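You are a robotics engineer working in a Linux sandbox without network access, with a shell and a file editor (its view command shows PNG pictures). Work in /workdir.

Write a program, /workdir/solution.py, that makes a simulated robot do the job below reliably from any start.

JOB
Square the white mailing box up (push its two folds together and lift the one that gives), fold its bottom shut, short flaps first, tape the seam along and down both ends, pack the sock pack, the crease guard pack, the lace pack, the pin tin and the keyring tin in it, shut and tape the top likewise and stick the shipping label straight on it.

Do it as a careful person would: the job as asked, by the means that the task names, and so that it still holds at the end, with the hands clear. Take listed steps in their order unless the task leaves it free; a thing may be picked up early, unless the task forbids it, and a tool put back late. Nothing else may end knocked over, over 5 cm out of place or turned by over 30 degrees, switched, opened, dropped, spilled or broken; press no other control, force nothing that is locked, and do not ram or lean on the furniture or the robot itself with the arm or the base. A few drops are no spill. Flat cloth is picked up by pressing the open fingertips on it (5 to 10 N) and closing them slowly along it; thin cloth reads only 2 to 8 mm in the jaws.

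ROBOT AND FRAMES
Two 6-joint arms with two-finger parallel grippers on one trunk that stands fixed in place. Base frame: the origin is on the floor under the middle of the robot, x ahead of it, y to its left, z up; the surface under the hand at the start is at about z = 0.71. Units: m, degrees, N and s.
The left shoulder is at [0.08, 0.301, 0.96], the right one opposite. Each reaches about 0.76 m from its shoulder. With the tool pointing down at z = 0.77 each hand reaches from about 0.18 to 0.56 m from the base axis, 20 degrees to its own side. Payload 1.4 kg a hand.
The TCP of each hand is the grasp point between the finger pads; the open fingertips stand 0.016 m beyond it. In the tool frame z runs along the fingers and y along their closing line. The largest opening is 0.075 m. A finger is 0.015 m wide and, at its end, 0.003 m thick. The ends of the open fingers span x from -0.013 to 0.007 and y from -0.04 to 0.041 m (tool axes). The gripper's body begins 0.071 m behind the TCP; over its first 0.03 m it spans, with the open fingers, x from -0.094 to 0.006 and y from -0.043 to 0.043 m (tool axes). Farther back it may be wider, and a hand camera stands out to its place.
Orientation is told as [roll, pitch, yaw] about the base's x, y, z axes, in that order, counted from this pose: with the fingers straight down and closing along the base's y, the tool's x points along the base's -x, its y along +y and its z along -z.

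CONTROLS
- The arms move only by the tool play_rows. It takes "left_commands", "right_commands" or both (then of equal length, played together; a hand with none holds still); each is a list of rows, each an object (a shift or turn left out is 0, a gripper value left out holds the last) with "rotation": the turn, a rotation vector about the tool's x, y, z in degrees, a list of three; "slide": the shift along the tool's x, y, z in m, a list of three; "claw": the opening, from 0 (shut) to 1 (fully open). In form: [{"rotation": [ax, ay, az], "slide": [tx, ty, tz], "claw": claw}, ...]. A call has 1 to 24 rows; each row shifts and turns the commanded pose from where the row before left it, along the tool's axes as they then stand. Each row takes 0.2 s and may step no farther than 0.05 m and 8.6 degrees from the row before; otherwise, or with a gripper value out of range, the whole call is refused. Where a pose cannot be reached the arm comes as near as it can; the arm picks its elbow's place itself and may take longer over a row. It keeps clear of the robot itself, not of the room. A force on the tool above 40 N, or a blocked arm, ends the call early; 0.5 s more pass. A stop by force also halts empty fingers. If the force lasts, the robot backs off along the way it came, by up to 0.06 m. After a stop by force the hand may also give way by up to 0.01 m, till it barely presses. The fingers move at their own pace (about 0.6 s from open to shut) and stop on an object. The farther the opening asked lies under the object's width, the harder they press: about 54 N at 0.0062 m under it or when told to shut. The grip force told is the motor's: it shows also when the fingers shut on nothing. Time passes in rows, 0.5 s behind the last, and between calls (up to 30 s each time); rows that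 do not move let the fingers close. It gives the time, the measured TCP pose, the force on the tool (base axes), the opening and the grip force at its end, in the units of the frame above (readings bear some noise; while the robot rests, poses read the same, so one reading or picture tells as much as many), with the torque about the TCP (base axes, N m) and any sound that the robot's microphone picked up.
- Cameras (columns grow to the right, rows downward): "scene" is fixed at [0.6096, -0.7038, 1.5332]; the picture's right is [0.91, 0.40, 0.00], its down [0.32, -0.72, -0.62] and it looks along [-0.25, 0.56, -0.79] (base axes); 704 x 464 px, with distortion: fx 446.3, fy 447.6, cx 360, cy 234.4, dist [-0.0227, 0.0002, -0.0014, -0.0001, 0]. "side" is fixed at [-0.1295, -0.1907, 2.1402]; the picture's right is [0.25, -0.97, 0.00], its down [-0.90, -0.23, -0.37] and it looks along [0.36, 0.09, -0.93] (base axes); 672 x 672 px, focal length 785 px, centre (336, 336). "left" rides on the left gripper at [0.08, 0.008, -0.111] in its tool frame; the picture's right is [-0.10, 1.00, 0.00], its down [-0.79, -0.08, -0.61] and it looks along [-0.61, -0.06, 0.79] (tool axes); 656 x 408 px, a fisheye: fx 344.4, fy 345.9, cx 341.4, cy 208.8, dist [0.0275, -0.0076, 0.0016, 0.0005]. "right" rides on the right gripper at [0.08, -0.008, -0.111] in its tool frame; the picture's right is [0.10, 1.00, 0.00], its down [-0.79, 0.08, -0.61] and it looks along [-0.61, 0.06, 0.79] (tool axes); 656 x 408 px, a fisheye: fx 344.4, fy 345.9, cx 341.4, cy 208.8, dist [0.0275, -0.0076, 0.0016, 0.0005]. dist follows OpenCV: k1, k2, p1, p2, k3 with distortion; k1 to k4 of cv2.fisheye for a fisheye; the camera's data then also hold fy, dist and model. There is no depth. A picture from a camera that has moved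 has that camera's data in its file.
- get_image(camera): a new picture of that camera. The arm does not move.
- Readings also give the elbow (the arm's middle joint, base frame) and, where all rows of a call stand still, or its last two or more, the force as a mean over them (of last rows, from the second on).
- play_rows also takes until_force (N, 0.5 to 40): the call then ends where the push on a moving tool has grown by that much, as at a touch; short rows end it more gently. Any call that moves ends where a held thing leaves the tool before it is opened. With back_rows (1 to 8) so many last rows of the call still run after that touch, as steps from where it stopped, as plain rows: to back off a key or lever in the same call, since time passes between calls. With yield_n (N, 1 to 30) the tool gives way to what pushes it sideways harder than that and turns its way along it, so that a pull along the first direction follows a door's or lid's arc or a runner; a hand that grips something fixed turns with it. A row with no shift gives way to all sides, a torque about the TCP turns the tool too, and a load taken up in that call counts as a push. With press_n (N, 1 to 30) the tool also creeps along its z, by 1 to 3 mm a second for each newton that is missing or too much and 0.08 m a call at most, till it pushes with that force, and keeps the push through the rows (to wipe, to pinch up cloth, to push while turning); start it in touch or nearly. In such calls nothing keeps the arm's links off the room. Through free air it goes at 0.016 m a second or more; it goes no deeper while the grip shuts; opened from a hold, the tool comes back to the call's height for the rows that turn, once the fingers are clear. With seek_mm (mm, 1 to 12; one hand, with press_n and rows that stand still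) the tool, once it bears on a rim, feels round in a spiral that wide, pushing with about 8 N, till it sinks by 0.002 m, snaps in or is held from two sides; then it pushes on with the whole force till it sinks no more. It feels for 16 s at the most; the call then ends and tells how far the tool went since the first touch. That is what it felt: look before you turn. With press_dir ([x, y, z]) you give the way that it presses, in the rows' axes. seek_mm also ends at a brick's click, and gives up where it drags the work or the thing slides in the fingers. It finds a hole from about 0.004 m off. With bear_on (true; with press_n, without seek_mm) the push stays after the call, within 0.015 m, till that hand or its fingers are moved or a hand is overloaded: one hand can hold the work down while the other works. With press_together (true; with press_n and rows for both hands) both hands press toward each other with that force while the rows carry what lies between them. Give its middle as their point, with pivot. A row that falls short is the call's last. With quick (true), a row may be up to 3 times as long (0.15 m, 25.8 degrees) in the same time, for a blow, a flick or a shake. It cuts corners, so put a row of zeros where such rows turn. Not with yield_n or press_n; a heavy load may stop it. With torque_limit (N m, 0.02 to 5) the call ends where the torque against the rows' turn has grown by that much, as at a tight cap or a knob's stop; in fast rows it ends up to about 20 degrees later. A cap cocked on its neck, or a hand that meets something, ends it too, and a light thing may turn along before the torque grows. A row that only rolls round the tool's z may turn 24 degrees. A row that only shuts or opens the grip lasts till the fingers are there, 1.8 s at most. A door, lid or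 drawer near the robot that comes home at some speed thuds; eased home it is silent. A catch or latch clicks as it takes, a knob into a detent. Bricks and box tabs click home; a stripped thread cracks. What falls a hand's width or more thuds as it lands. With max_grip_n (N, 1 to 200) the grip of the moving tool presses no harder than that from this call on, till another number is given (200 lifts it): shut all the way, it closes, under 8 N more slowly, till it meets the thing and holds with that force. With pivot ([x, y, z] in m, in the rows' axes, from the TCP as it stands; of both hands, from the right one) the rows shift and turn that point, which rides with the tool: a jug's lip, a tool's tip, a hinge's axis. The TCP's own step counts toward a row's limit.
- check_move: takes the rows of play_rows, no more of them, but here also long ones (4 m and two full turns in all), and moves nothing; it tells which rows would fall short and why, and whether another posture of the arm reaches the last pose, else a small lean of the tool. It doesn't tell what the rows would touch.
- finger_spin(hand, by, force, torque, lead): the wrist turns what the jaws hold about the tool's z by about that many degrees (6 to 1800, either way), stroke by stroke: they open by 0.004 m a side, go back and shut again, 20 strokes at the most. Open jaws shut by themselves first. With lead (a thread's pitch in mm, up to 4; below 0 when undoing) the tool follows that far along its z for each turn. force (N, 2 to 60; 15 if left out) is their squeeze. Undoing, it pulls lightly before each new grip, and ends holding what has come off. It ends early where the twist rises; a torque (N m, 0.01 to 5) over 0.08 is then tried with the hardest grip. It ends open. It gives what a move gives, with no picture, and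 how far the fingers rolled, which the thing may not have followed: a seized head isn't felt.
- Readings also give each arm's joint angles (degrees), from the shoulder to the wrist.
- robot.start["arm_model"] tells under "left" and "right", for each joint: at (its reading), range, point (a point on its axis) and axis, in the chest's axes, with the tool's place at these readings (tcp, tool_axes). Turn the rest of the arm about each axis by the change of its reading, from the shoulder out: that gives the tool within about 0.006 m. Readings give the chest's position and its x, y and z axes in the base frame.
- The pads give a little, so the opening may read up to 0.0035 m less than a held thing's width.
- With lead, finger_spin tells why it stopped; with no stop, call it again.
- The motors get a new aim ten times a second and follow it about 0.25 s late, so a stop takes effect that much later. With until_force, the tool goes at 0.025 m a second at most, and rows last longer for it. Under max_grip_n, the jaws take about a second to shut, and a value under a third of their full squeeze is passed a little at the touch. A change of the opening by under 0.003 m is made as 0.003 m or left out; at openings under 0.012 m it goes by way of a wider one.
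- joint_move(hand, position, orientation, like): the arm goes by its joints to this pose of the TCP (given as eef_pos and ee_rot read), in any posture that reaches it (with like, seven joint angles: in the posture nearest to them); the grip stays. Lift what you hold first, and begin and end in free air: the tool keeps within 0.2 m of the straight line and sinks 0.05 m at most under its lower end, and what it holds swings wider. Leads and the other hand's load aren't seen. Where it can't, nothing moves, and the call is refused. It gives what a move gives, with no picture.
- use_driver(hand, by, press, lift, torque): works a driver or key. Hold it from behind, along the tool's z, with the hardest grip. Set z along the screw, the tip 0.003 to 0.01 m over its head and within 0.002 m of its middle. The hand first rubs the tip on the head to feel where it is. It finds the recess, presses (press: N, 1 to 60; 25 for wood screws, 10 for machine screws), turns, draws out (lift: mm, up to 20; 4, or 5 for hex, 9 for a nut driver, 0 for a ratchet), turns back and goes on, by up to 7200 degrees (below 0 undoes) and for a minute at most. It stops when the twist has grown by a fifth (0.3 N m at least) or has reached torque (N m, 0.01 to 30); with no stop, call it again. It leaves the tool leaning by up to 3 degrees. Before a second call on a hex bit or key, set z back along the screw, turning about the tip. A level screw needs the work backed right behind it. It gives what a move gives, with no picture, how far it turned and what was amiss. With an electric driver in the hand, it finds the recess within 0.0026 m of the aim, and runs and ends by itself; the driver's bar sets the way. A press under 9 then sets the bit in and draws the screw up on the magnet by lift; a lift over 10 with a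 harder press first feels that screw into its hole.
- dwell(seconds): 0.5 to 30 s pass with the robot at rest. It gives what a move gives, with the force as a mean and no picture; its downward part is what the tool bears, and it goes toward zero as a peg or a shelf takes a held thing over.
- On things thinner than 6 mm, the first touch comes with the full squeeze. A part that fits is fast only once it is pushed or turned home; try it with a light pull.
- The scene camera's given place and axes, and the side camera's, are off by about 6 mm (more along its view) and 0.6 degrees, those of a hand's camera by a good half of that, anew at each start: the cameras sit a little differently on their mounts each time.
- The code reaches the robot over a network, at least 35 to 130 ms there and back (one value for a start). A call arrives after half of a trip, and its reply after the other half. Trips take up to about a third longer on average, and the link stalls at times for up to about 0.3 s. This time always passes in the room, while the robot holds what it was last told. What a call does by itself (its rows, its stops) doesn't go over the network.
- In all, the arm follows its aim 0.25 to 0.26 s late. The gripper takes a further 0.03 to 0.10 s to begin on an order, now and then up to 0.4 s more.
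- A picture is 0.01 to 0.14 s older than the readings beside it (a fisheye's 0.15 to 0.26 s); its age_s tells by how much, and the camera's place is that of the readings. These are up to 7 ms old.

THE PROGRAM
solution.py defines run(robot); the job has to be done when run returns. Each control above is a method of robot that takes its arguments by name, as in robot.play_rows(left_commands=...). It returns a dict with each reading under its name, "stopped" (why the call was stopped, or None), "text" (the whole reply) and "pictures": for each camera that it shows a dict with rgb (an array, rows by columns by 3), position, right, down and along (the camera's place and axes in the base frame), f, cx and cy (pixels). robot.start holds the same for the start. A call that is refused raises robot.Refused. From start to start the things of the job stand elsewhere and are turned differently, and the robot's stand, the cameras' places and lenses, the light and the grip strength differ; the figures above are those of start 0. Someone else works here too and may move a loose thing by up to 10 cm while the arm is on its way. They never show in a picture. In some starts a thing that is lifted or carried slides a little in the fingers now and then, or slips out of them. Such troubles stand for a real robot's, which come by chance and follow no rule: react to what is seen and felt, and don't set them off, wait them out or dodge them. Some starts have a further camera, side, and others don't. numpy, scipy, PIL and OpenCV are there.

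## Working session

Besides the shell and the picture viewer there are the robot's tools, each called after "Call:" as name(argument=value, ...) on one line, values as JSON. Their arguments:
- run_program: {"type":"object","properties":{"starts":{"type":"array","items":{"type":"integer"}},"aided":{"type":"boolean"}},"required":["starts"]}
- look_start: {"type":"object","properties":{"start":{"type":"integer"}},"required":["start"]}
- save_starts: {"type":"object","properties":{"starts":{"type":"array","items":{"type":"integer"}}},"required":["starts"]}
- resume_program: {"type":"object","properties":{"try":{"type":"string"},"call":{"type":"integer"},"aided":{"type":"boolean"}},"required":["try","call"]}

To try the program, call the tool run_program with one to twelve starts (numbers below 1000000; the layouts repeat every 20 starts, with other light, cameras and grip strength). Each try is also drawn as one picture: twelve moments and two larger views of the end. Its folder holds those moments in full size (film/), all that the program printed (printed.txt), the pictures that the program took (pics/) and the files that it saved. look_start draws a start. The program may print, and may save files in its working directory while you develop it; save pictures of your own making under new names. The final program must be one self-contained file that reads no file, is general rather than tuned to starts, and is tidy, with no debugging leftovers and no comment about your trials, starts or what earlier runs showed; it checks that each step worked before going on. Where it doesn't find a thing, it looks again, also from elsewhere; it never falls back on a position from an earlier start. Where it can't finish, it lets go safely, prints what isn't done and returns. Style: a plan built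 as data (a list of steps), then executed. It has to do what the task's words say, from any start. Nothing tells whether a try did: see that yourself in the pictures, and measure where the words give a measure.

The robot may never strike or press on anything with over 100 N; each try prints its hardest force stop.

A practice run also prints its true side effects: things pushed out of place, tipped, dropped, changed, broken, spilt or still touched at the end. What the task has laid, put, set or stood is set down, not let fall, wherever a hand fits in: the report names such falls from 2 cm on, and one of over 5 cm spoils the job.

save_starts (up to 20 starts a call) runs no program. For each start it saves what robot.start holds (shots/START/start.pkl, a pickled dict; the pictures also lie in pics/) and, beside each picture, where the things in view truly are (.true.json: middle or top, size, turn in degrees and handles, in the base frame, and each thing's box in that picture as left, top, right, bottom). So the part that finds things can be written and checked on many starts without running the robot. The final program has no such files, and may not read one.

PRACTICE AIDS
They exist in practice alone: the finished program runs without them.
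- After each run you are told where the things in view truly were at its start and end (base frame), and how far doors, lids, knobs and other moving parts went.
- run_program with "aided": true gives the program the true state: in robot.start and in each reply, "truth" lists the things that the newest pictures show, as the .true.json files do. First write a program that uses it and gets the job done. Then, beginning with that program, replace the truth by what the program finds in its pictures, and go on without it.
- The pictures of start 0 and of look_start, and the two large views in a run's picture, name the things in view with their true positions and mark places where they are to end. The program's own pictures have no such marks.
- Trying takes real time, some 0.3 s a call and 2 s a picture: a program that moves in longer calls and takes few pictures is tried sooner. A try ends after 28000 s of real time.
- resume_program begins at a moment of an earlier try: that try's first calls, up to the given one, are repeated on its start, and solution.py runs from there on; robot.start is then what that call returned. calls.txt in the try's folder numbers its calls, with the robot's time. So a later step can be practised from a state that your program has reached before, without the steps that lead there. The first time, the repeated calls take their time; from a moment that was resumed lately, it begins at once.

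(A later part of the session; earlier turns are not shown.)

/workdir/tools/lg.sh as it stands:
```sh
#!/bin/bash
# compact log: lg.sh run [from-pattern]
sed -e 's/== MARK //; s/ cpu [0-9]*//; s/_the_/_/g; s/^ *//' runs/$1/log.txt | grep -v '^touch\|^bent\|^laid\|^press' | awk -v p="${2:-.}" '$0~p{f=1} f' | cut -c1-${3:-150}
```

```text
truly, at the end (base frame, m): sock pack middle [0.423, -0.055, 0.736], turned 86.0 degrees; white mailing box inside top [0.385, -0.037, 0.718], turned -95.0 degrees; crease guard pack middle [0.347, -0.048, 0.734], turned 89.0 degrees; lace pack middle [0.413, -0.057, 0.768], turned 87.0 degrees; pin tin middle [0.349, -0.03, 0.764], turned 95.0 degrees; keyring tin middle [0.336, -0.083, 0.762], turned 51.0 degrees; shipping label middle [0.43, -0.048, 0.815], turned -6.0 degrees; red tape gun middle [0.511, -0.479, 0.745], turned -2.0 degrees; tan work board middle [0.504, -0.548, 0.713], turned -89.0 degrees; white mailing box right wall middle [0.373, -0.161, 0.762], turned to 87.7 degrees (shut 90.0, open 0.0); white mailing box right top flap middle [0.376, -0.118, 0.809], turned to 89.9 degrees (shut 90.0, open 0.0); label feeder middle [0.536, -0.62, 0.753], turned -90.0 degrees; prize board middle [0.463, 0.243, 0.713], turned 179.0 degrees; red t-shirt middle [0.624, 0.529, 0.75], its own corners (two of the hem, then the upper outer ends) [[0.705, 0.484, 0.716], [0.537, 0.459, 0.726], [0.56, 0.516, 0.715], [0.66, 0.529, 0.715]], the middle of its top edge [0.537, 0.589, 0.72], 19% lying open; white mailing box back top flap middle [0.341, -0.039, 0.813], turned to 90.1 degrees (shut 90.0, open 0.0)
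truly, parts that move: white mailing box front bottom flap turns from 90 (shut) to 0 (open) degrees: 0 at the start, -2.6 to 90.3 on the way, 90 at the end; white mailing box left bottom flap turns from 90 (shut) to 0 (open) degrees: 0 at the start, 0 to 149.6 on the way, 89.7 at the end; white mailing box back bottom flap turns from 90 (shut) to 0 (open) degrees: 0 at the start, -2.8 to 90.3 on the way, 90 at the end; white mailing box left wall turns from 90 (shut) to 0 (open) degrees: 2 at the start, 2 to 135 on the way, 87.7 at the end; white mailing box back wall turns from 90 (shut) to 0 (open) degrees: 178 at the start, 45 to 178 on the way, 92.3 at the end; white mailing box left top flap turns from 90 (shut) to 0 (open) degrees: 0 at the start, -0.1 to 150 on the way, 91.2 at the end; white mailing box front top flap turns from 90 (shut) to 0 (open) degrees: 0 at the start, 0 to 90.3 on the way, 90.2 at the end; white mailing box back top flap turns from 90 (shut) to 0 (open) degrees: 0 at the start, -0.1 to 90.3 on the way, 90.1 at the end

start 202: the program ran to its end; ended at 2112 s after 1093 calls; force stops 0; side effects: none; picture: runs/092_start202/film.png
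truly, at the start (base frame, m): white mailing box middle [0.308, 0.095, 0.712], turned -96.0 degrees; sock pack middle [0.445, 0.42, 0.735], turned -90.0 degrees; white mailing box inside top [0.264, 0.099, 0.798], turned -96.0 degrees; crease guard pack middle [0.35, 0.425, 0.733], turned -90.0 degrees; lace pack middle [0.26, 0.43, 0.729], turned -90.0 degrees; pin tin middle [0.405, 0.3, 0.729], turned -90.0 degrees; keyring tin middle [0.29, 0.305, 0.727], turned -90.0 degrees; shipping label middle [0.37, -0.462, 0.791], turned -90.0 degrees; white mailing box back wall middle [0.291, -0.075, 0.722], turned to 178.0 degrees (shut 90.0, open 0.0); white mailing box back bottom flap middle [0.198, -0.065, 0.722], turned to 0.0 degrees (shut 90.0, open 0.0); white mailing box front bottom flap middle [0.215, 0.104, 0.712], turned to 0.0 degrees (shut 90.0, open 0.0); white mailing box right wall middle [0.288, -0.11, 0.715], turned to 2.0 degrees (shut 90.0, open 0.0); white mailing box left wall middle [0.312, 0.129, 0.719], turned to 2.0 degrees (shut 90.0, open 0.0); white mailing box left bottom flap middle [0.222, 0.138, 0.719], turned to 0.0 degrees (shut 90.0, open 0.0); white mailing box back top flap middle [0.385, -0.084, 0.722], turned to 0.0 degrees (shut 90.0, open 0.0); white mailing box front top flap middle [0.402, 0.085, 0.712], turned to 0.0 degrees (shut 90.0, open 0.0)
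truly, at the end (base frame, m): white mailing box middle [0.448, 0.006, 0.762], turned -89.0 degrees; sock pack middle [0.402, -0.008, 0.736], turned 96.0 degrees; white mailing box inside top [0.361, 0.005, 0.718], turned -89.0 degrees; crease guard pack middle [0.324, -0.012, 0.733], turned 92.0 degrees; pin tin middle [0.319, 0.012, 0.762], turned -152.0 degrees; keyring tin middle [0.316, -0.044, 0.763], turned -90.0 degrees; shipping label middle [0.408, 0.004, 0.815], turned 1.0 degrees; label feeder middle [0.397, -0.462, 0.753], turned -90.0 degrees; tan work board middle [0.366, -0.39, 0.713], turned -90.0 degrees; prize board middle [0.35, 0.375, 0.713], turned -90.0 degrees; red tape gun middle [0.366, -0.316, 0.745], turned -1.0 degrees; red t-shirt middle [0.473, 0.679, 0.75], its own corners (two of the hem, then the upper outer ends) [[0.555, 0.634, 0.716], [0.387, 0.61, 0.726], [0.41, 0.666, 0.715], [0.51, 0.679, 0.715]], the middle of its top edge [0.387, 0.739, 0.72], 19% lying open; white mailing box right wall middle [0.362, -0.119, 0.762], turned to 88.5 degrees (shut 90.0, open 0.0); white mailing box left wall middle [0.36, 0.125, 0.762], turned to 88.5 degrees (shut 90.0, open 0.0); white mailing box left top flap middle [0.361, 0.082, 0.809], turned to 90.0 degrees (shut 90.0, open 0.0); white mailing box right top flap middle [0.361, -0.076, 0.809], turned to 89.9 degrees (shut 90.0, open 0.0)
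truly, parts that move: white mailing box back wall turns from 90 (shut) to 0 (open) degrees: 178 at the start, 45 to 178 on the way, 91.5 at the end; white mailing box back bottom flap turns from 90 (shut) to 0 (open) degrees: 0 at the start, 0 to 90.3 on the way, 90 at the end; white mailing box front bottom flap turns from 90 (shut) to 0 (open) degrees: 0 at the start, 0 to 90.3 on the way, 90 at the end; white mailing box right wall turns from 90 (shut) to 0 (open) degrees: 2 at the start, 2 to 135 on the way, 88.5 at the end; white mailing box left wall turns from 90 (shut) to 0 (open) degrees: 2 at the start, 2 to 135 on the way, 88.5 at the end; white mailing box left bottom flap turns from 90 (shut) to 0 (open) degrees: 0 at the start, 0 to 149.8 on the way, 89.7 at the end; white mailing box back top flap turns from 90 (shut) to 0 (open) degrees: 0 at the start, 0 to 90.3 on the way, 90.2 at the end; white mailing box front top flap turns from 90 (shut) to 0 (open) degrees: 0 at the start, 0 to 90.3 on the way, 90.2 at the end

start 208: the program ran to its end; ended at 2308 s after 1184 calls; force stops 0; side effects: prize laces was dropped, not set down; lace pack was let fall 12 cm into its place; picture: runs/092_start208/film.png
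truly, at the start (base frame, m): white mailing box middle [0.338, 0.072, 0.712], turned -81.0 degrees; sock pack middle [0.425, 0.424, 0.735], turned -89.0 degrees; white mailing box inside top [0.294, 0.066, 0.798], turned -81.0 degrees; crease guard pack middle [0.329, 0.428, 0.733], turned -89.0 degrees; lace pack middle [0.239, 0.432, 0.729], turned -89.0 degrees; pin tin middle [0.386, 0.304, 0.729], turned -89.0 degrees; keyring tin middle [0.271, 0.307, 0.727], turned -89.0 degrees; shipping label middle [0.369, -0.508, 0.791], turned -86.0 degrees; red tape gun middle [0.354, -0.361, 0.745], turned 4.0 degrees; label feeder middle [0.395, -0.506, 0.753], turned -86.0 degrees; tan work board middle [0.36, -0.436, 0.713], turned -86.0 degrees; prize board middle [0.33, 0.378, 0.713], turned -89.0 degrees; white mailing box left wall middle [0.333, 0.107, 0.719], turned to 2.0 degrees (shut 90.0, open 0.0); white mailing box left top flap middle [0.422, 0.12, 0.719], turned to 0.0 degrees (shut 90.0, open 0.0); white mailing box left bottom flap middle [0.244, 0.094, 0.719], turned to 0.0 degrees (shut 90.0, open 0.0); white mailing box right wall middle [0.368, -0.131, 0.715], turned to 2.0 degrees (shut 90.0, open 0.0)
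truly, at the end (base frame, m): white mailing box middle [0.439, 0.001, 0.762], turned -90.0 degrees; sock pack middle [0.39, -0.009, 0.736], turned 96.0 degrees; white mailing box inside top [0.352, 0.001, 0.718], turned -90.0 degrees; crease guard pack middle [0.314, -0.011, 0.733], turned 92.0 degrees; lace pack middle [0.391, -0.018, 0.768], turned 91.0 degrees; pin tin middle [0.318, 0.017, 0.762], turned -76.0 degrees; keyring tin middle [0.311, -0.039, 0.762], turned -78.0 degrees; shipping label middle [0.397, 0.005, 0.815], turned 1.0 degrees; label feeder middle [0.396, -0.506, 0.753], turned -86.0 degrees; red tape gun middle [0.357, -0.361, 0.745], turned 3.0 degrees; tan work board middle [0.36, -0.436, 0.713], turned -86.0 degrees; prize board middle [0.33, 0.378, 0.713], turned -89.0 degrees; red t-shirt middle [0.474, 0.679, 0.75], its own corners (two of the hem, then the upper outer ends) [[0.555, 0.634, 0.716], [0.387, 0.609, 0.726], [0.41, 0.666, 0.715], [0.51, 0.679, 0.715]], the middle of its top edge [0.387, 0.739, 0.72], 19% lying open; white mailing box left wall middle [0.351, 0.125, 0.762], turned to 91.2 degrees (shut 90.0, open 0.0); white mailing box right wall middle [0.353, -0.119, 0.762], turned to 91.2 degrees (shut 90.0, open 0.0); white mailing box left top flap middle [0.35, 0.081, 0.809], turned to 90.6 degrees (shut 90.0, open 0.0)
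truly, parts that move: white mailing box left wall turns from 90 (shut) to 0 (open) degrees: 2 at the start, 2 to 135 on the way, 91.2 at the end; white mailing box left top flap turns from 90 (shut) to 0 (open) degrees: 0 at the start, 0 to 149.4 on the way, 90.6 at the end; white mailing box left bottom flap turns from 90 (shut) to 0 (open) degrees: 0 at the start, 0 to 149.5 on the way, 89.7 at the end; white mailing box right wall turns from 90 (shut) to 0 (open) degrees: 2 at the start, 2 to 135 on the way, 91.2 at the end; white mailing box right bottom flap turns from 90 (shut) to 0 (open) degrees: -0 at the start, -0 to 148.8 on the way, 89.7 at the end; white mailing box front bottom flap turns from 90 (shut) to 0 (open) degrees: 0 at the start, 0 to 90.3 on the way, 90 at the end; white mailing box front top flap turns from 90 (shut) to 0 (open) degrees: 0 at the start, -0.6 to 90.3 on the way, 90.2 at the end; white mailing box back bottom flap turns from 90 (shut) to 0 (open) degrees: 0 at the start, 0 to 90.3 on the way, 90 at the end

start 214: the program ran to its end; ended at 2276 s after 1198 calls; force stops 0; side effects: none; picture: runs/092_start214/film.png
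truly, at the start (base frame, m): white mailing box middle [0.294, 0.008, 0.712], turned -96.0 degrees; sock pack middle [0.445, 0.32, 0.735], turned -90.0 degrees; white mailing box inside top [0.249, 0.013, 0.798], turned -96.0 degrees; crease guard pack middle [0.35, 0.325, 0.733], turned -90.0 degrees; lace pack middle [0.26, 0.33, 0.729], turned -90.0 degrees; pin tin middle [0.405, 0.2, 0.729], turned -90.0 degrees; keyring tin middle [0.29, 0.205, 0.727], turned -90.0 degrees; shipping label middle [0.361, -0.589, 0.791], turned -89.0 degrees; white mailing box back wall middle [0.276, -0.161, 0.722], turned to 178.0 degrees (shut 90.0, open 0.0); prize board middle [0.35, 0.275, 0.713], turned -90.0 degrees; white mailing box back bottom flap middle [0.182, -0.151, 0.722], turned to 0.0 degrees (shut 90.0, open 0.0); white mailing box left wall middle [0.298, 0.043, 0.719], turned to 2.0 degrees (shut 90.0, open 0.0); white mailing box front bottom flap middle [0.2, 0.018, 0.712], turned to 0.0 degrees (shut 90.0, open 0.0); white mailing box right wall middle [0.272, -0.196, 0.715], turned to 2.0 degrees (shut 90.0, open 0.0); white mailing box left bottom flap middle [0.208, 0.053, 0.719], turned to 0.0 degrees (shut 90.0, open 0.0); white mailing box back top flap middle [0.369, -0.171, 0.722], turned to 0.0 degrees (shut 90.0, open 0.0)
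truly, at the end (base frame, m): white mailing box middle [0.456, 0.008, 0.762], turned -90.0 degrees; white mailing box inside top [0.369, 0.008, 0.718], turned -90.0 degrees; crease guard pack middle [0.336, -0.011, 0.733], turned 90.0 degrees; pin tin middle [0.327, 0.018, 0.762], turned 170.0 degrees; keyring tin middle [0.321, -0.039, 0.762], turned -97.0 degrees; shipping label middle [0.417, 0.005, 0.815], turned 0.0 degrees; red tape gun middle [0.364, -0.447, 0.745], turned 0.0 degrees; tan work board middle [0.355, -0.517, 0.713], turned -89.0 degrees; label feeder middle [0.387, -0.589, 0.753], turned -89.0 degrees; red t-shirt middle [0.474, 0.579, 0.75], its own corners (two of the hem, then the upper outer ends) [[0.555, 0.534, 0.716], [0.387, 0.509, 0.726], [0.41, 0.566, 0.715], [0.51, 0.579, 0.715]], the middle of its top edge [0.387, 0.639, 0.72], 19% lying open; prize board middle [0.35, 0.275, 0.713], turned -90.0 degrees; white mailing box left wall middle [0.37, 0.128, 0.762], turned to 88.5 degrees (shut 90.0, open 0.0); white mailing box right wall middle [0.368, -0.115, 0.762], turned to 88.5 degrees (shut 90.0, open 0.0); white mailing box left top flap middle [0.371, 0.085, 0.809], turned to 90.1 degrees (shut 90.0, open 0.0); white mailing box right top flap middle [0.368, -0.072, 0.809], turned to 89.9 degrees (shut 90.0, open 0.0)
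truly, parts that move: white mailing box back wall turns from 90 (shut) to 0 (open) degrees: 178 at the start, 45 to 178 on the way, 91.5 at the end; white mailing box back bottom flap turns from 90 (shut) to 0 (open) degrees: 0 at the start, -2.1 to 90.3 on the way, 90 at the end; white mailing box left wall turns from 90 (shut) to 0 (open) degrees: 2 at the start, 2 to 135 on the way, 88.5 at the end; white mailing box front bottom flap turns from 90 (shut) to 0 (open) degrees: 0 at the start, -1.9 to 90.3 on the way, 90 at the end; white mailing box right wall turns from 90 (shut) to 0 (open) degrees: 2 at the start, 2 to 135 on the way, 88.5 at the end; white mailing box left bottom flap turns from 90 (shut) to 0 (open) degrees: 0 at the start, 0 to 149.5 on the way, 89.7 at the end; white mailing box back top flap turns from 90 (shut) to 0 (open) degrees: 0 at the start, 0 to 90.3 on the way, 90.2 at the end; white mailing box right top flap turns from 90 (shut) to 0 (open) degrees: -0 at the start, -0.3 to 106.5 on the way, 89.9 at the end

start 216: the program ran to its end; ended at 2433 s after 1299 calls; force stops 0; side effects: none; picture: runs/092_start216/film.png
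truly, at the start (base frame, m): white mailing box middle [0.335, 0.085, 0.712], turned -90.0 degrees; sock pack middle [0.445, 0.42, 0.735], turned -90.0 degrees; white mailing box inside top [0.29, 0.085, 0.798], turned -90.0 degrees; crease guard pack middle [0.35, 0.425, 0.733], turned -90.0 degrees; lace pack middle [0.26, 0.43, 0.729], turned -90.0 degrees; pin tin middle [0.405, 0.3, 0.729], turned -90.0 degrees; keyring tin middle [0.29, 0.305, 0.727], turned -90.0 degrees; shipping label middle [0.37, -0.462, 0.791], turned -90.0 degrees; white mailing box front bottom flap middle [0.241, 0.085, 0.712], turned to 0.0 degrees (shut 90.0, open 0.0); white mailing box left bottom flap middle [0.245, 0.12, 0.719], turned to 0.0 degrees (shut 90.0, open 0.0); white mailing box left wall middle [0.335, 0.12, 0.719], turned to 2.0 degrees (shut 90.0, open 0.0); white mailing box back bottom flap middle [0.241, -0.085, 0.722], turned to 0.0 degrees (shut 90.0, open 0.0); white mailing box back wall middle [0.335, -0.085, 0.722], turned to 178.0 degrees (shut 90.0, open 0.0); white mailing box front top flap middle [0.429, 0.085, 0.712], turned to 0.0 degrees (shut 90.0, open 0.0); white mailing box left top flap middle [0.425, 0.12, 0.719], turned to 0.0 degrees (shut 90.0, open 0.0); white mailing box back top flap middle [0.429, -0.085, 0.722], turned to 0.0 degrees (shut 90.0, open 0.0)
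truly, at the end (base frame, m): white mailing box middle [0.446, 0.008, 0.762], turned -89.0 degrees; sock pack middle [0.398, -0.001, 0.736], turned 95.0 degrees; white mailing box inside top [0.359, 0.007, 0.718], turned -89.0 degrees; crease guard pack middle [0.324, -0.007, 0.733], turned 92.0 degrees; lace pack middle [0.389, -0.003, 0.768], turned 94.0 degrees; pin tin middle [0.316, 0.019, 0.762], turned -131.0 degrees; shipping label middle [0.405, 0.012, 0.815], turned 1.0 degrees; label feeder middle [0.397, -0.462, 0.753], turned -90.0 degrees; prize board middle [0.35, 0.375, 0.713], turned -90.0 degrees; tan work board middle [0.366, -0.39, 0.713], turned -90.0 degrees; red tape gun middle [0.365, -0.316, 0.745], turned -2.0 degrees; red t-shirt middle [0.474, 0.679, 0.75], its own corners (two of the hem, then the upper outer ends) [[0.555, 0.634, 0.716], [0.387, 0.609, 0.726], [0.41, 0.666, 0.715], [0.51, 0.679, 0.715]], the middle of its top edge [0.387, 0.739, 0.72], 19% lying open; white mailing box left wall middle [0.357, 0.13, 0.762], turned to 90.3 degrees (shut 90.0, open 0.0); white mailing box right wall middle [0.36, -0.114, 0.762], turned to 90.3 degrees (shut 90.0, open 0.0); white mailing box left top flap middle [0.358, 0.087, 0.809], turned to 90.2 degrees (shut 90.0, open 0.0); white mailing box right top flap middle [0.36, -0.071, 0.809], turned to 90.0 degrees (shut 90.0, open 0.0)
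truly, parts that move: white mailing box front bottom flap turns from 90 (shut) to 0 (open) degrees: 0 at the start, -1.7 to 90.3 on the way, 90 at the end; white mailing box left bottom flap turns from 90 (shut) to 0 (open) degrees: 0 at the start, 0 to 149.4 on the way, 89.7 at the end; white mailing box left wall turns from 90 (shut) to 0 (open) degrees: 2 at the start, 2 to 135 on the way, 90.3 at the end; white mailing box back bottom flap turns from 90 (shut) to 0 (open) degrees: 0 at the start, -9.3 to 90.3 on the way, 90 at the end; white mailing box back wall turns from 90 (shut) to 0 (open) degrees: 178 at the start, 45 to 178 on the way, 89.7 at the end; white mailing box front top flap turns from 90 (shut) to 0 (open) degrees: 0 at the start, -1.7 to 90.3 on the way, 90.3 at the end; white mailing box left top flap turns from 90 (shut) to 0 (open) degrees: 0 at the start, -0.2 to 149.2 on the way, 90.2 at the end; white mailing box back top flap turns from 90 (shut) to 0 (open) degrees: 0 at the start, 0 to 90.3 on the way, 90.1 at the end
```

```bash
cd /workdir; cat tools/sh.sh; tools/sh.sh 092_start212
```

```text
#!/bin/bash
# short log
/workdir/tools/lg.sh $1 "${2:-.}" 220 | sed -e 's/ cor 9[0-9] top \[[^]]*\]//; s/ cor 8[0-9] top \[[^]]*\]//; s/ 0,0,0,0 q/ q/; s/ 90,90,90,90 q/ q/; s/ fl -\?0,-\?0,-\?0,-\?0//; s/ time [0-9.]*//; s/play_rows {.heard.: //; s/} None//; s/ call / c/' | grep -v "^grip\|^!! .* 'snap'$\|^find #[0-9]* tape gun.*err -\?[0-5] -\?[0-5] -\?[0-5] -\?[01]\.[0-9]$"
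find_things_on_table#0 c0
survey
draw_flat_box_to_work_spot#0 c33
find #2 box 0.307 0.034 0.715 yaw 89.5 cor 178 top [ 1. -0.  0.] 0,0,0,0 q 0.33 w 583 err -4 2 -2 -0.1 cor -0
square_box_up#0 c50
find #4 box 0.314 0.127 0.799 yaw 91.8 0,0,0,0 q 0.35 w 430 err -1 3 1 -0.2 cor -0
turn_box_bottom_up#0 c89
clamp right [-124.   15.   -2.   14.] -0.08848
clamp left [-169.  -11.   -8.  -15.] -0.866
find #6 box 0.413 0.071 0.785 yaw 79.2 cor 56 top [ 1.  -0.2  0. ] 0,0,0,0 q -0.05 w 519 err 109 61 -74 -9.3 cor -34 fl 0,0,-2,0 BAD
wide #7 box 0.281 0.011 0.798 yaw 88.4 0,0,0,0 q 0.08 w 443 err -24 1 -61 -0.6 cor -4 fl 0,0,-2,0 BAD
find #8 box 0.303 0.014 0.798 yaw 89.1 0,0,0,0 q 0.17 w 423 err -2 4 -61 0.0 cor 2 fl 0,0,-2,0 BAD
find #9 box 0.342 0.151 0.791 yaw 50.1 cor 76 top [ 0.8 -0.6  0. ] 0,0,0,0 q 0.02 w 256 err 37 142 -68 -39.0 cor -14 fl 0,0,-2,-0 BAD
stopped c136
```

View /workdir/runs/092_start212/film.png

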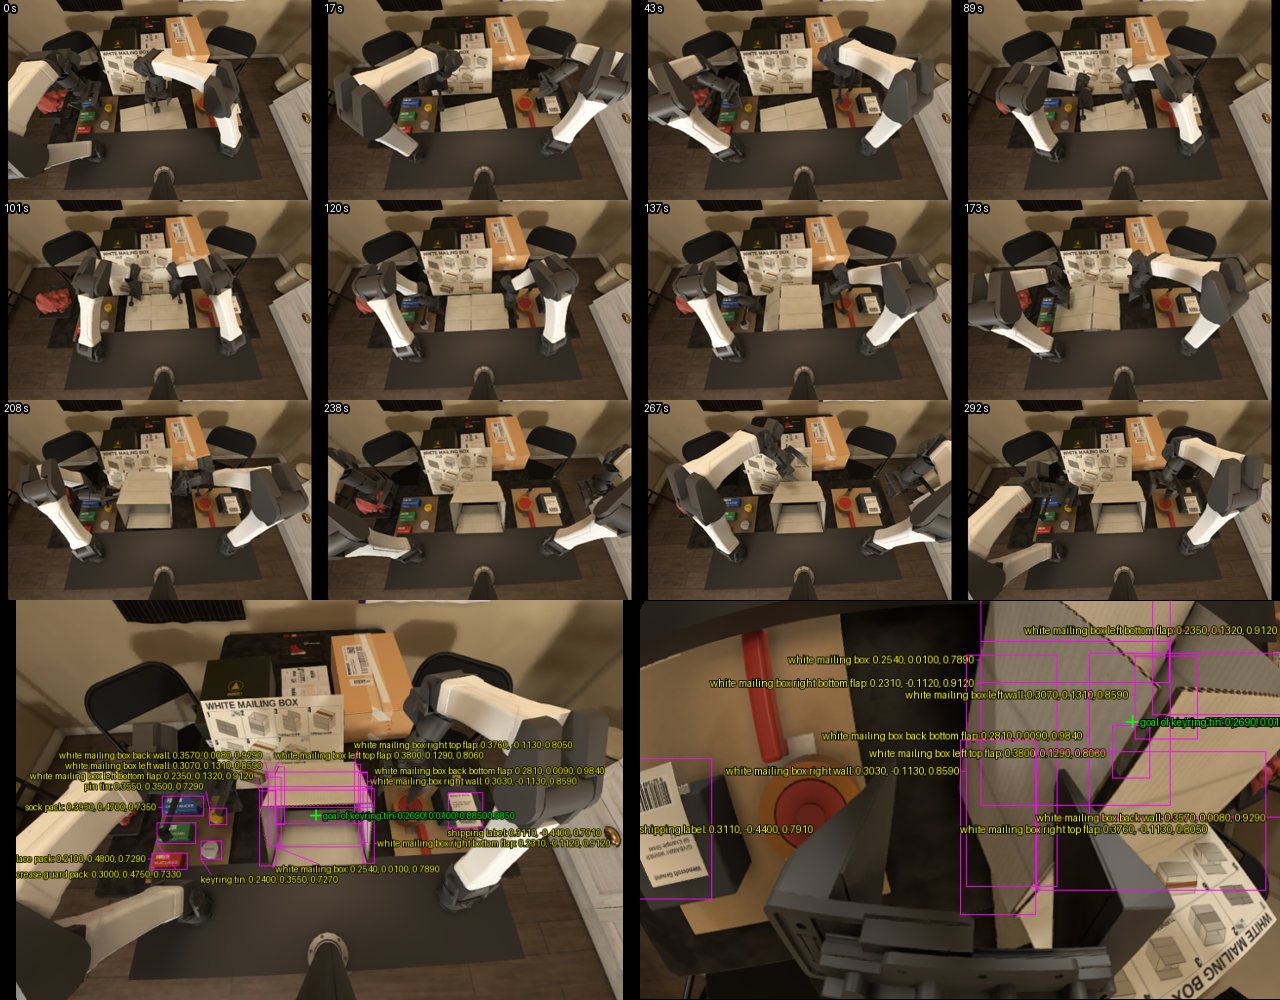

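```bash
cd /workdir; cat src/60_box.py; grep -n "" runs/092_start212/notes.txt | sed -n '/turn/,$p' | cut -c1-220 | head -60
```

```text
# ---------------------------------------------------------------- turning the box over

CLAMP_FORCE, CLAMP_WIDTH, FIRM_LEAN = 8.0, 0.04, 15.0


class Carry:
    """The way of the box, just above the table, between fingertips on its short walls.

    It comes down `tilted` on an edge, and from there it twists between the fingertips to its goal while the wrists stay up."""

    def __init__(self, bench, tilted, goal, most_lean=FIRM_LEAN):
        start, self.most_lean = bench.box.pose, most_lean
        distance, angle = start.gap(tilted)
        self.share = np.r_[0, 0, np.linspace(0, 1, 4 * int(max(angle / 9, distance / 0.03, 1)) + 1), 1, 1, 1]
        steps = [bench.box.resting(step.p, step.R) for step in map(partial(start.toward, tilted), self.share[:-2])] + [goal] * 2
        self.poses = stacked(steps)
        self.poses.p[2:-3, 2] += 0.012
        self.inward, self.paths, self.margin = {}, {}, 1.0
        for hand in HANDS:
            self.plan(bench, hand, np.clip(start.R[2].round() + tilted.R[2].round(), -1, 1))

    def plan(self, bench, hand, up):
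        """The fingertips bear high up on the wall. They carry weight only while they stand nearly square to it."""
        poses, share = self.poses, self.share
        end = np.sign(poses[0].axis(0)[1]) * SIDE[hand]
        inward = self.inward[hand] = -end * poses.axis(0)
        spots = poses((end * (LENGTH / 2 + CARD), 0.05 * up[1], 0))
        spots[[0, -1]] -= 0.018 * inward[[0, -1]]
        frames = poses.R.copy()
        frames[-2:] = turn(0.7 * poses[-3].gap(poses[-1])[1] * cross(Z, inward[-1])) @ frames[-3]
        blocks, own = bench.obstacles('box'), bench.box.at(Pose()).blocks()

        def tools(rows, at=slice(None)):
            spin, first, bulge, last = rows.T[..., None]
            lean = first + (last - first) * share[at] + 4 * bulge * share[at] * (1 - share[at])
            R = frames[at] @ rx(spin) @ ry(np.clip(lean, -self.most_lean, self.most_lean) - 90 * end)
            rise = up[2] * (0.039 - (CLAMP_WIDTH / 2 + 0.003) * np.abs(sin(spin)) - 0.008 * np.abs(cos(spin)))
            return touching(spots[at] + times(rise, poses[at].axis(2)), inward[at], R, CLAMP_WIDTH)

        def score(rows, at=np.r_[0, 1, 4:len(share) - 4:4, -3, -2, -1]):
            q = bench.body.arms[hand].roughly(tools(rows, at))
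            balls = bench.balls(hand, q, CLAMP_WIDTH)
            margins = joint_margin(q) / 8, balls.clear_of(blocks) / 0.015, balls.without_tips().seen_from(poses[at]).clear_of(own) / 0.008
            slant = np.maximum(np.abs(rows[:, 1:]).max(axis=1) - FIRM_LEAN, 0)
            return np.minimum(np.min(margins, axis=(0, 2)), 1) - np.abs(np.diff(q, axis=1)).max(axis=(1, 2)) / 300 - slant / 15

        span = vec(180, self.most_lean, 8, self.most_lean)
        best, margin = search(score, -span, span, count=200)
        note('clamp', hand, best.round(), margin) #DEV
        self.paths[hand], self.margin = tools(best[None])[0], min(self.margin, margin)

    def run(self, bench):
        if self.margin < -0.6 - (self.most_lean - FIRM_LEAN) / 15:
            raise Failed('the hands cannot clamp the box where it is')
        body = bench.body

        def tools(at):
            return {hand: path[at] for hand, path in self.paths.items()}

        def pushes(at, force, lift):
            return {hand: force * inward[at] + lift * Z for hand, inward in self.inward.items()}

        bench.travel(tools(0), claw=CLAMP_WIDTH)
        confirm(bench, 'box')
        body.settle(HANDS)
        body.move(tools(1), step=0.007)
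        body.move(tools(1), pushes(1, CLAMP_FORCE, 0.55), rest=2)
        body.must(body.follow(tools(slice(2, -2)), pushes(slice(2, -2), CLAMP_FORCE, 0.55), rest=1))
        body.move(tools(-2), pushes(-2, CLAMP_FORCE / 2, -1), step=0.007)
        body.withdraw(pushes(-1, -0.018, 0))
        bench.box = bench.box.at(self.poses[-1]).upright()


def work_spot(bench, box):
    """Where the box stands best when it is this way up, as the pose of its footprint."""
    edge, leaflet = bench.things['table'].pose.p[0], bench.things['leaflet'].pose.p[0]
    left, right = (bench.things[name].points()[:, 1] for name in BOARDS)
    x = min(max(0.365, edge + 0.105), leaflet - (0.15 if box.top[0] > 0.7 else 0.11))
    on_its_head = box.top[2] < -0.7
    y = np.clip(np.clip(0, right.max() + 0.135, left.min() - 0.135), -0.075 if on_its_head else -0.045, 0.01)
    return Pose((x, y, TABLE), rz(90 + 2.5 * on_its_head + heading(vec(x - 0.06, y)) / 3))


def can_be_led(box):
    return box.pose.R[2, 2] > 0.7 and all(abs(box.flaps[side, 1]) < 15 for side in SHORT_SIDES + LONG_SIDES)


def box_is_placed(bench):
    """Before a step is tried again, the box has to stand more exactly."""
    box, slack = bench.box, 0.6 if bench.attempt else 1
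    if can_be_led(box):
        return is_near(box.pose, work_spot(bench, box), 0.02 * slack, 6 * slack) and abs(box.corner - 90) < 6
    return is_near(box.pose, work_spot(bench, box), 0.026 * slack, 8 * slack)


def lead_box(bench, goal):
    """Pinch both upper short flaps, and so bring the open box to its goal and back into square."""
    body, box = bench.body, bench.box
    steps = [box.pose, *straight(box.pose, goal, 0.012, 3, least=5)]
    boxes = [box.at(step).sheared(corner) for step, corner in zip(steps, np.linspace(box.corner, 90 + (90 - box.corner) / 5, len(steps)))]
    paths = {}
    for hand, side in zip(HANDS, SHORT_SIDES):
        edges = stacked([state.flap(side, 1) @ Pose((FLAP - 0.008) * Z) for state in boxes])
        way = edges[[0, 0, -1, -1]].shifted(times(vec(0.035, 0, 0, 0.035), Z))
        axes = bench.posture(hand, lambda axes: way @ Pose(R=axes), [boxes[0], boxes[-1]], axes_from(-Z, -side[0] * X), (60, 0, 0), 0.04)
        paths[hand] = edges @ Pose(R=axes)
    starts, ends = ({hand: path[at] for hand, path in paths.items()} for at in (0, -1))
    bench.travel({hand: start.shifted(0.035 * Z) for hand, start in starts.items()}, claw=0.045)
    confirm(bench, 'box')
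    body.move(starts, step=0.012)
    body.grip(HANDS, 0, 30)
    body.move({hand: start.shifted(0.012 * Z) for hand, start in starts.items()}, step=0.006)
    body.must(body.follow({hand: path.shifted(0.012 * Z) for hand, path in paths.items()}, rest=2))
    body.insist(ends)
    body.move({hand: body.goal(hand).shifted(-0.012 * Z) for hand in HANDS}, step=0.005, rest=1)
    body.move(ends, step=0.005)
    body.grip(HANDS, 0.03)
    body.move({hand: end.shifted(0.035 * Z) for hand, end in ends.items()}, step=0.015)
    bench.box = boxes[-1].sheared(90.0)


def shift_box(bench):
    spot, start = work_spot(bench, bench.box), bench.box.pose
    goal = bench.box.resting(spot.p, spot.R @ rz(-heading(start.axis(0))) @ start.R)
    if can_be_led(bench.box):
        lead_box(bench, goal)
    elif bench.box.top[2] > 0.7 and flaps_are_past(SHORT_SIDES, 50, bench):
        press_seam(bench, HANDS, 0.11, 9)
        draw_along(bench, goal, 9)
    else:
        Carry(bench, goal, goal, 30).run(bench)


def roll_box(bench):
    """Tip the box over by a quarter turn, away from the robot; or first shift it, if the hands have no room for that.

    With both ends open it is shifted only at need, since that may bend it out of square."""
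    start = bench.box.pose
    rolled = rx(90) @ rz(-heading(start.axis(0))) @ start.R
    depth = WIDTH / 2 + CARD if abs(rolled[2, 2]) > 0.7 else HEIGHT / 2 + FLAP

    def carry_to(aside):
        spot = work_spot(bench, bench.box.at(Pose(R=rz(90) @ rolled))) @ Pose(0.018 * aside * X, rz(-5 * aside))
        goal = bench.box.resting(spot.p, spot.R @ rolled)
        return Carry(bench, goal.turned(turn(-(8 if goal.p[2] > start.p[2] else 20) * spot.axis(0)), spot(depth * Y)), goal)

    carry = carry_to(0)
    if carry.margin < 0.1:
        carry = max(carry, carry_to(1), carry_to(-1), key=lambda way: way.margin)
    if carry.margin > (-0.5 if bench.box.top[0] > 0.7 else 0.1) or box_is_placed(bench):
        carry.run(bench)
    else:
        shift_box(bench)
57:== MARK turn_the_box_bottom_up#0 call 89 time 182.0 cpu 50
58:89 clamp left [-112.  -15.    3.  -15.] 0.4652
59:89 clamp right [-124.   15.   -2.   14.] -0.08848
60:    clamp right [-124.   15.   -2.   14.] -0.08848
61:89 clamp left [-132.  -15.   -1.  -15.] 0.3172
62:89 clamp right [-117.   15.    4.   15.] 0.7861
63:89 clamp left [-169.  -11.   -8.  -15.] -0.866
64:    clamp left [-169.  -11.   -8.  -15.] -0.866
65:89 clamp right [-42.  15.  -3. -15.] 0.3201
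66:94 locate 64 63
67:94 confirm #5 box shift 3 66/257 belief err -1 2 1 -0.2 cor -0 fl -0,0,-0,0
68:103 viewpoint left [  -0.44    6.4    -0.   -164.14    8.16  -14.81] 2.866
69:103 viewpoint right [ -0.5   -0.18  -0.   -37.34  12.57 -19.56] 2.885
70:108 locate -61 -50 -22 -12 -36 -33
71:108 find #6 box 0.413 0.071 0.785 yaw 79.2 cor 56 top [ 1.  -0.2  0. ] 0,0,0,0 0,0,0,0 q -0.05 w 519 err 109 61 -74 -9.3 cor -34 fl 0,0,-2,0 BAD
72:    find #6 box 0.413 0.071 0.785 yaw 79.2 cor 56 top [ 1.  -0.2  0. ] 0,0,0,0 0,0,0,0 q -0.05 w 519 err 109 61 -74 -9.3 cor -34 fl 0,0,-2,0 BAD
73:109 viewpoint right [ -0.03  -0.06   0.02 -73.28 -22.35 -12.74] 2.864
74:113 viewpoint right [  0.81  -0.64   0.07 -73.67  11.99 -15.16] 2.77
75:117 viewpoint left [  -0.15   -0.4     0.03 -108.27   29.99  -12.98] 2.88
76:121 viewpoint left [  -0.79    1.42    0.08 -141.52  -30.64  -18.51] 2.653
77:124 viewpoint left [   0.14   -7.02    0.06 -146.98  -27.98  -15.68] 2.834
78:128 locate -71 -4 -38 -2 -42 -50 -30 23 -19 -1 -17 -7 -26 20 -36 -43 -25 -29
79:128 wide #7 box 0.281 0.011 0.798 yaw 88.4 cor 86 top [ 1. -0.  0.] 0,0,0,0 0,0,0,0 q 0.08 w 443 err -24 1 -61 -0.6 cor -4 fl 0,0,-2,0 BAD
80:    wide #7 box 0.281 0.011 0.798 yaw 88.4 cor 86 top [ 1. -0.  0.] 0,0,0,0 0,0,0,0 q 0.08 w 443 err -24 1 -61 -0.6 cor -4 fl 0,0,-2,0 BAD
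81:128 viewpoint left [   0.5     0.9     0.   -125.32    7.2   -14.59] 2.942
82:128 viewpoint right [ 12.64  -2.8    0.   -17.51  -0.11 -17.4 ] 2.793
83:132 locate -21 -1 22 53 45 30
84:132 find #8 box 0.303 0.014 0.798 yaw 89.1 cor 93 top [ 1. -0.  0.] 0,0,0,0 0,0,0,0 q 0.17 w 423 err -2 4 -61 0.0 cor 2 fl 0,0,-2,0 BAD
85:    find #8 box 0.303 0.014 0.798 yaw 89.1 cor 93 top [ 1. -0.  0.] 0,0,0,0 0,0,0,0 q 0.17 w 423 err -2 4 -61 0.0 cor 2 fl 0,0,-2,0 BAD
86:132 viewpoint left [   1.32    0.41    0.   -111.75   20.55  -20.81] 2.856
87:132 viewpoint right [ -0.59   2.48   0.    -8.92 -18.72 -11.89] 2.909
88:136 locate -35 -6 -42 -43 -41 -45
89:136 find #9 box 0.342 0.151 0.791 yaw 50.1 cor 76 top [ 0.8 -0.6  0. ] 0,0,0,0 0,0,0,0 q 0.02 w 256 err 37 142 -68 -39.0 cor -14 fl 0,0,-2,-0 BAD
90:    find #9 box 0.342 0.151 0.791 yaw 50.1 cor 76 top [ 0.8 -0.6  0. ] 0,0,0,0 0,0,0,0 q 0.02 w 256 err 37 142 -68 -39.0 cor -14 fl 0,0,-2,-0 BAD
91:== MARK stopped call 136 time 292.0 cpu 80
```

```bash
cd /workdir; cat src/40_room.py
```

```text
# ---------------------------------------------------------------- shapes of the box, the arms and the room

CARD, BOARD, FLAT = 0.0035, 0.006, 178.0
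LENGTH, WIDTH, HEIGHT, FLAP = 0.24, 0.17, 0.101, 0.0865
LEFT, RIGHT, NEAR, FAR = (1, 0), (-1, 0), (0, 1), (0, -1)
SHORT_SIDES, LONG_SIDES = (LEFT, RIGHT), (NEAR, FAR)
DECK, END, TAPE = (HEIGHT + CARD) / 2, LENGTH / 2 + CARD, 0.047
# Places along the seam, which runs on down both ends.
SEAM = np.arange(-END - 0.03, END + 0.031, 0.005)


def pieces(*corners):
    """A line through these corners, cut into short pieces, each with its two ends."""
    stops = [np.linspace(a, b, 2 + int(np.linalg.norm(np.subtract(b, a)) / 0.009)) for a, b in zip(corners, corners[1:])]
    return np.vstack([np.stack([line[:-1], line[1:]], axis=1) for line in stops])


def ring(radius, z):
    angles = np.linspace(0, 360, 25)
    return triple(radius * cos(angles), radius * sin(angles), z)


def patch(length, width, count=5):
    """Points spread over a rectangle round the origin."""
    shares = (np.arange(count) + 0.5) / count - 0.5
    return triple(length * shares[:, None], width * shares, 0).reshape(-1, 3)


def outline(length, width):
    return pieces(*triple(vec(1, 1, -1, -1, 1) * length / 2, vec(1, -1, -1, 1, 1) * width / 2, 0))


class Block:
    def __init__(self, pose, size):
        self.pose, self.half = pose, np.array(size, float) / 2

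    def moved(self, pose):
        return Block(pose @ self.pose, 2 * self.half)

    def points(self, spacing=0.03):
        counts = 2 + (2 * self.half / spacing).astype(int)
        return self.pose(triple(*np.meshgrid(*map(np.linspace, -self.half, self.half, counts))).reshape(-1, 3))

    def edges(self):
        faces = [outline(*2 * self.half[:2]) + end * self.half * Z for end in (-1, 1)]
        posts = [pieces(self.half * (x, y, -1), self.half * (x, y, 1)) for x in (-1, 1) for y in (-1, 1)]
        return self.pose(np.vstack(faces + posts))


def block_between(low, high):
    return Block(Pose((np.array(low) + high) / 2), np.array(high) - low)


def distances(blocks, points, most=0.11):
    """Signed distance of each point from the nearest block, as far as it is below `most`."""
    columns = np.ascontiguousarray(points.reshape(-1, 3).T, np.float32)
    nearest = np.full(columns.shape[1], most)
    for block in blocks:
        place, extent = np.float32([block.pose.p, np.abs(block.pose.R) @ block.half + most])
        near = np.flatnonzero(np.abs(columns[2] - place[2]) < extent[2])
        for k in 1, 0:
            near = near[np.abs(columns[k, near] - place[k]) < extent[k]]
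        beyond = np.abs(block.pose.R.T @ (columns[:, near] - place[:, None])) - block.half[:, None]
        nearest[near] = np.minimum(nearest[near], np.sqrt(np.sum(np.maximum(beyond, 0) ** 2, axis=0)) + np.minimum(beyond.max(axis=0), 0))
    return nearest.reshape(points.shape[:-1])


def disc(radius, height):
    """Blocks that fill an upright cylinder."""
    return [Block(Pose(R=rz(angle)), (1.83 * radius, 0.76 * radius, height)) for angle in (0, 45, 90, 135)]


def hidden(blocks, eye, points):
    """Which points the blocks hide from the eye."""
    if not blocks:
        return np.zeros(len(points), bool)
    places, axes, halves = (np.array(column)[:, None] for column in zip(*((block.pose.p, block.pose.R, block.half - 0.0005) for block in blocks)))
    start, way = (eye - places) @ axes[:, 0], (points - eye) @ axes[:, 0] + 1e-12
    middle, spread = -start / way, np.abs(halves / way)
    return np.any(np.maximum((middle - spread).max(axis=-1), 0) < np.minimum((middle + spread).min(axis=-1), 0.997), axis=0)


class Thing:
    """Something rigid: its pose and, in its own axes, blocks that fill it, the edges it shows, and spots of each of its colours.

    It is searched for within `turning` degrees of its heading, and taken as found from the first `least_quality` on
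    where it is expected, from the second on elsewhere."""
    least_quality = 0.09, 0.17

    def __init__(self, parts, lines=(), turning=90, **spots):
        self.pose, self.parts, self.lines, self.turning, self.spots = Pose(), parts, lines, turning, spots

    def guesses(self):
        """The ways in which it may lie, the expected one first."""
        return [self]

    def likelihood(self, blocks):
        """How well its place agrees with what else is there."""
        return 1

    def edges(self):
        return self.pose(np.vstack(self.lines))

    def paint(self):
        """Colours with spots that have them (1) or lack them (-1)."""
        return [(colour, self.pose(spots), 1) for colour, spots in self.spots.items()]

    def at(self, pose):
        other = copy(self)
        other.pose = pose
        return other

    def blocks(self):
        return [part.moved(self.pose) for part in self.parts]

    def points(self):
        return np.vstack([block.points() for block in self.blocks()])


class Box(Thing):
    """The mailing box. Its pose lies in its middle, with x along the length and z through the open ends.

    A side is (±1, 0) for a short wall and (0, ±1) for a long one; an end is -1 or 1, along z.
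    `corner` is the angle between the walls, and a flap's angle is 0 when it is straight and 90 when it is shut.
    `bare` tells the places of the upper seam that have no tape yet."""
    turning, least_quality = 50, (0.06, 0.09)

    def __init__(self, pose, corner=90.0):
        self.pose, self.corner, self.top_end, self.bare = pose, corner, 1, np.ones(len(SEAM), bool)
        self.flaps = {(side, end): 0.0 for side in SHORT_SIDES + LONG_SIDES for end in (-1, 1)}

    @property
    def top(self):
        """The direction in which the top of the box points."""
        return self.top_end * self.pose.axis(2)

    def folded(self, sides, angle, end=1):
        other = copy(self)
        other.flaps = {**self.flaps, **{(side, end): angle for side in sides}}
        return other

    def sheared(self, corner):
        other = copy(self)
        other.corner = corner
        return other

    def with_bare(self, bare):
        other = copy(self)
        other.bare = bare
        return other

    def is_shut(self, end=1):
        return min(self.flaps[side, end] for side in LONG_SIDES) > 75

    def upright(self):
        """The same box, told with its z up if it stands on its head."""
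        if self.pose.R[2, 2] > -0.7:
            return self
        other = Box(self.pose @ Pose(R=rx(180)), 180 - self.corner)
        other.flaps = {(side, end): self.flaps[(side[0], -side[1]), -end] for side, end in self.flaps}
        other.top_end = -self.top_end
        return other

    def resting(self, centre, R):
        """Its pose when it has these axes and touches the table."""
        return Pose((*centre[:2], TABLE - self.at(Pose(R=R)).points()[:, 2].min()), R)

    def guesses(self):
        """Standing, its flaps may be a stage behind or ahead; lying with both ends open, it may have any corner."""
        if self.top[0] > 0.7:
            others = [self.sheared(corner) for corner in (FLAT - 10, 145.0, 120.0, 95.0) if abs(corner - self.corner) > 12]
            return [self] + [box.at(box.resting(box.pose.p, box.pose.R)) for box in others]
        stages = [self.folded(SHORT_SIDES, short).folded(LONG_SIDES, long) for short, long in ((0.0, 0.0), (90.0, 0.0), (90.0, 53.0), (90.0, 90.0))]
        gaps = [sum(abs(stage.flaps[key] - angle) for key, angle in self.flaps.items()) for stage in stages]
        return [self] + [stage for stage, gap in zip(stages, gaps) if 25 < gap < 200 and self.pose.R[2, 2] > 0.7]

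    def likelihood(self, blocks):
        """Lying with both ends open, it springs back toward flat and never stays far past square."""
        return 0.5 if self.top[0] > 0.7 and self.corner < 80 else 1

    def tippings(self):
        """The box as it is, and tipped over either way."""
        tipped = sorted((self.sheared(90.0).at(self.pose @ Pose(R=rx(angle))) for angle in (90, -90)), key=lambda box: box.top @ (Z - X))
        return [self] + [box.at(box.resting(box.pose.p, box.pose.R)).upright() for box in tipped]

    def wall(self, side):
        """The middle of a wall's inner face, with x along the wall and y outward; its length and its height."""
        across = vec(cos(self.corner), sin(self.corner), 0)
        along = across * side[0] if side[0] else -X * side[1]
        centre = side[0] * LENGTH / 2 * X + side[1] * WIDTH / 2 * across
        frame = Pose(centre, np.column_stack([-along, cross(Z, -along), Z]))
        return self.pose @ frame, WIDTH if side[0] else LENGTH, HEIGHT - 2 * CARD * abs(side[0])

    def flap(self, side, end, angle=None):
        """The middle of a flap's crease, with x along the crease, y outward and z toward the flap's edge."""
        frame, _, height = self.wall(side)
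        angle = self.flaps[side, end] if angle is None else angle
        return frame @ Pose((0, CARD / 2, end * height / 2), ry(90 - 90 * end) @ rx(angle))

    def blocks(self, thick=CARD):
        """The walls and flaps, thickened outward if wanted."""
        out = []
        for side in SHORT_SIDES + LONG_SIDES:
            frame, length, height = self.wall(side)
            out.append(Block(frame @ Pose(thick / 2 * Y), (length, thick, height)))
            out += [Block(self.flap(side, end) @ Pose((0, (thick - CARD) / 2, FLAP / 2)), (length, thick, FLAP)) for end in (-1, 1)]
        return out

    def edges(self):
        """Tape hides the seam and shows its own borders."""
        lines = self.pose.inverse()(self.card_edges().reshape(-1, 3)).reshape(-1, 2, 3)
        for end in filter(self.is_shut, (-1, 1)):
            strip = pieces(*triple(vec(-1, -1, 1, 1) * (END + 0.001), 0, end * (DECK + vec(-0.04, 0.001, 0.001, -0.04))))
            strip, (along, across, up) = strip[np.interp(strip[:, 0, 0], SEAM, self.bare) * end < 0.5], lines.mean(axis=1).T
            covered = (np.abs(across) < TAPE / 2) & (end * up > DECK - 0.015) & (np.interp(along, SEAM, self.bare) * end < 0.5)
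            lines = np.vstack([lines[~covered], strip - TAPE / 2 * Y, strip + TAPE / 2 * Y])
        return self.pose(lines)

    def card_edges(self):
        lines = []
        for side in SHORT_SIDES + LONG_SIDES:
            frame, length, height = self.wall(side)
            flaps = {end: self.flap(side, end) for end in (-1, 1)}
            rim = pieces(*triple(vec(-1, -1, 1, 1) * length / 2, 0, vec(0, FLAP, FLAP, 0)))
            lines += [frame(pieces((x, y, -height / 2), (x, y, height / 2))) for x in (-length / 2, length / 2) for y in (0, CARD)]
            lines += [flap(rim + y * Y) for flap in flaps.values() for y in (-CARD / 2, CARD / 2)]
            lines += [flap(pieces((-length / 2, CARD / 2, 0), (length / 2, CARD / 2, 0))) for end, flap in flaps.items() if abs(self.flaps[side, end]) > 15]
        return np.vstack(lines)

    def paint(self):
        faces = [(block.pose, patch(2 * block.half[0], 2 * block.half[2], 3)[:, [0, 2, 1]]) for block in self.blocks()]
        return [('pale', np.vstack([pose(spots + y * Y) for pose, spots in faces for y in (-CARD / 2, CARD / 2)]), 1)]


ROBOT_BLOCKS = [block_between((-0.2, -0.433, 0.782), (0.168, 0.433, 0.858)), block_between((-0.2, -0.08, 0.7), (0.08, 0.08, 1.7)),
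                *(Block(Pose(shoulder(hand) - 0.03 * Z), (0.13, 0.13, 0.15)) for hand in HANDS)]
# Balls that fill the hand, as x, y, z in the tool's axes and a radius; a finger's y counts from its pad.
FINGER_BALLS = np.array([(-0.009, 0.001, 0.012, 0.004), (0.003, 0.001, 0.012, 0.004), (-0.014, 0.005, -0.006, 0.006),
                         (0.002, 0.005, -0.006, 0.006), (-0.027, 0.01, -0.03, 0.01), (-0.002, 0.01, -0.03, 0.01),
                         (-0.073, 0.017, -0.06, 0.014), (-0.04, 0.017, -0.06, 0.014), (-0.006, 0.017, -0.06, 0.014)])
HAND_BALLS = np.array([(x, y, -0.085, 0.016) for x in (-0.08, -0.044, -0.008) for y in (-0.03, 0.03)]
                      + [(-0.044, 0, z, 0.033) for z in (-0.11, -0.14, -0.175)] + [(x, 0, -0.11, 0.013) for x in (0.01, 0.03, 0.05)]
                      + [(0.08, 0, -0.111, 0.023)])
TIP_BALLS = 8


class Balls:
    """Balls that fill a thing: their centres, for one or many of its poses, and their radii."""

    def __init__(self, centres, radii):
        self.centres, self.radii = centres, radii

    def without_tips(self):
        return Balls(self.centres[..., TIP_BALLS:, :], self.radii[TIP_BALLS:])

    def seen_from(self, pose):
        back = pose.inverse()
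        return Balls(self.centres @ np.swapaxes(back.R, -1, -2) + back.p[..., None, :], self.radii)

    def clear_of(self, blocks):
        return np.min(distances(blocks, self.centres) - self.radii, axis=-1)

    def hide(self, eye, points):
        """Which points the balls hide from the eye; those round the eye itself do not count."""
        way, toward = points - eye, self.centres - eye
        nearest = times(np.clip(toward @ way.T / dot(way, way), 0, 1), way) - toward[:, None]
        return np.any((dot(nearest, nearest) < self.radii[:, None] ** 2)[np.linalg.norm(toward, axis=1) > self.radii + 0.012], axis=0)

    def apart_from(self, other):
        a, b = self.centres, other.centres
        squares = dot(a, a)[..., None] + dot(b, b)[..., None, :] - 2 * a @ np.swapaxes(b, -1, -2)
        return np.min(np.sqrt(np.maximum(squares, 0)) - self.radii[:, None] - other.radii, axis=(-1, -2))


def arm_balls(arm, q, width, held=None):
    """An arm from the fingertips to the elbow, with the balls of a held thing (tool axes and radius)."""
    tool, points, axes = chain(arm.hand, q + arm.offsets)
    fingers = np.repeat(FINGER_BALLS + (0, width / 2, 0, 0), 2, axis=0)
    fingers[::2, 1] *= -1
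    hand = np.vstack([fingers, HAND_BALLS] + ([] if held is None else [held]))
    elbow, wrist, neck = (points[..., k:k + 1, :] for k in (2, 3, 4))
    centres = np.concatenate([hand[:, :3] @ np.swapaxes(tool.R, -1, -2) + tool.p[..., None, :],
                              neck + 0.066 * SIDE[arm.hand] * axes[..., 4:5, :], (neck + wrist) / 2,
                              wrist + np.linspace(0, 1, 6)[:, None] * (elbow - wrist)], axis=-2)
    return Balls(centres @ arm.base.R.T + arm.base.p, np.concatenate([hand[:, 3], [0.04, 0.04], np.full(6, 0.046)]))


def touching(point, inward, R, width=0.0):
    """The tool pose whose fingertips, centred on a point of a surface, just touch that surface."""
    reach = 0.01 * np.abs(dot(R[..., 0], inward)) + (width / 2 + 0.003) * np.abs(dot(R[..., 1], inward))
    return Pose(point - rotated(R, TIP) - times(reach, inward), R)


CHANCE = np.random.default_rng(0)


def search(score, low, high, count=500, rounds=7):
    """The parameters between low and high with the best score, and that score. score takes rows of parameters."""
    low, high = np.array(low, float), np.array(high, float)
    tried = CHANCE.uniform(low, high, (3 * count, len(low)))
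    scores = score(tried)
    for k in range(rounds):
        best = np.argsort(-scores)[:max(3, 24 >> k)]
        fresh = tried[CHANCE.choice(best, count)] + CHANCE.normal(size=(count, len(low))) * (high - low) * 0.12 * 0.68 ** k
        fresh = np.clip(fresh, low, high)
        tried, scores = np.vstack([tried[best], fresh]), np.concatenate([scores[best], score(fresh)])
    return tried[np.argmax(scores)], scores.max()
```

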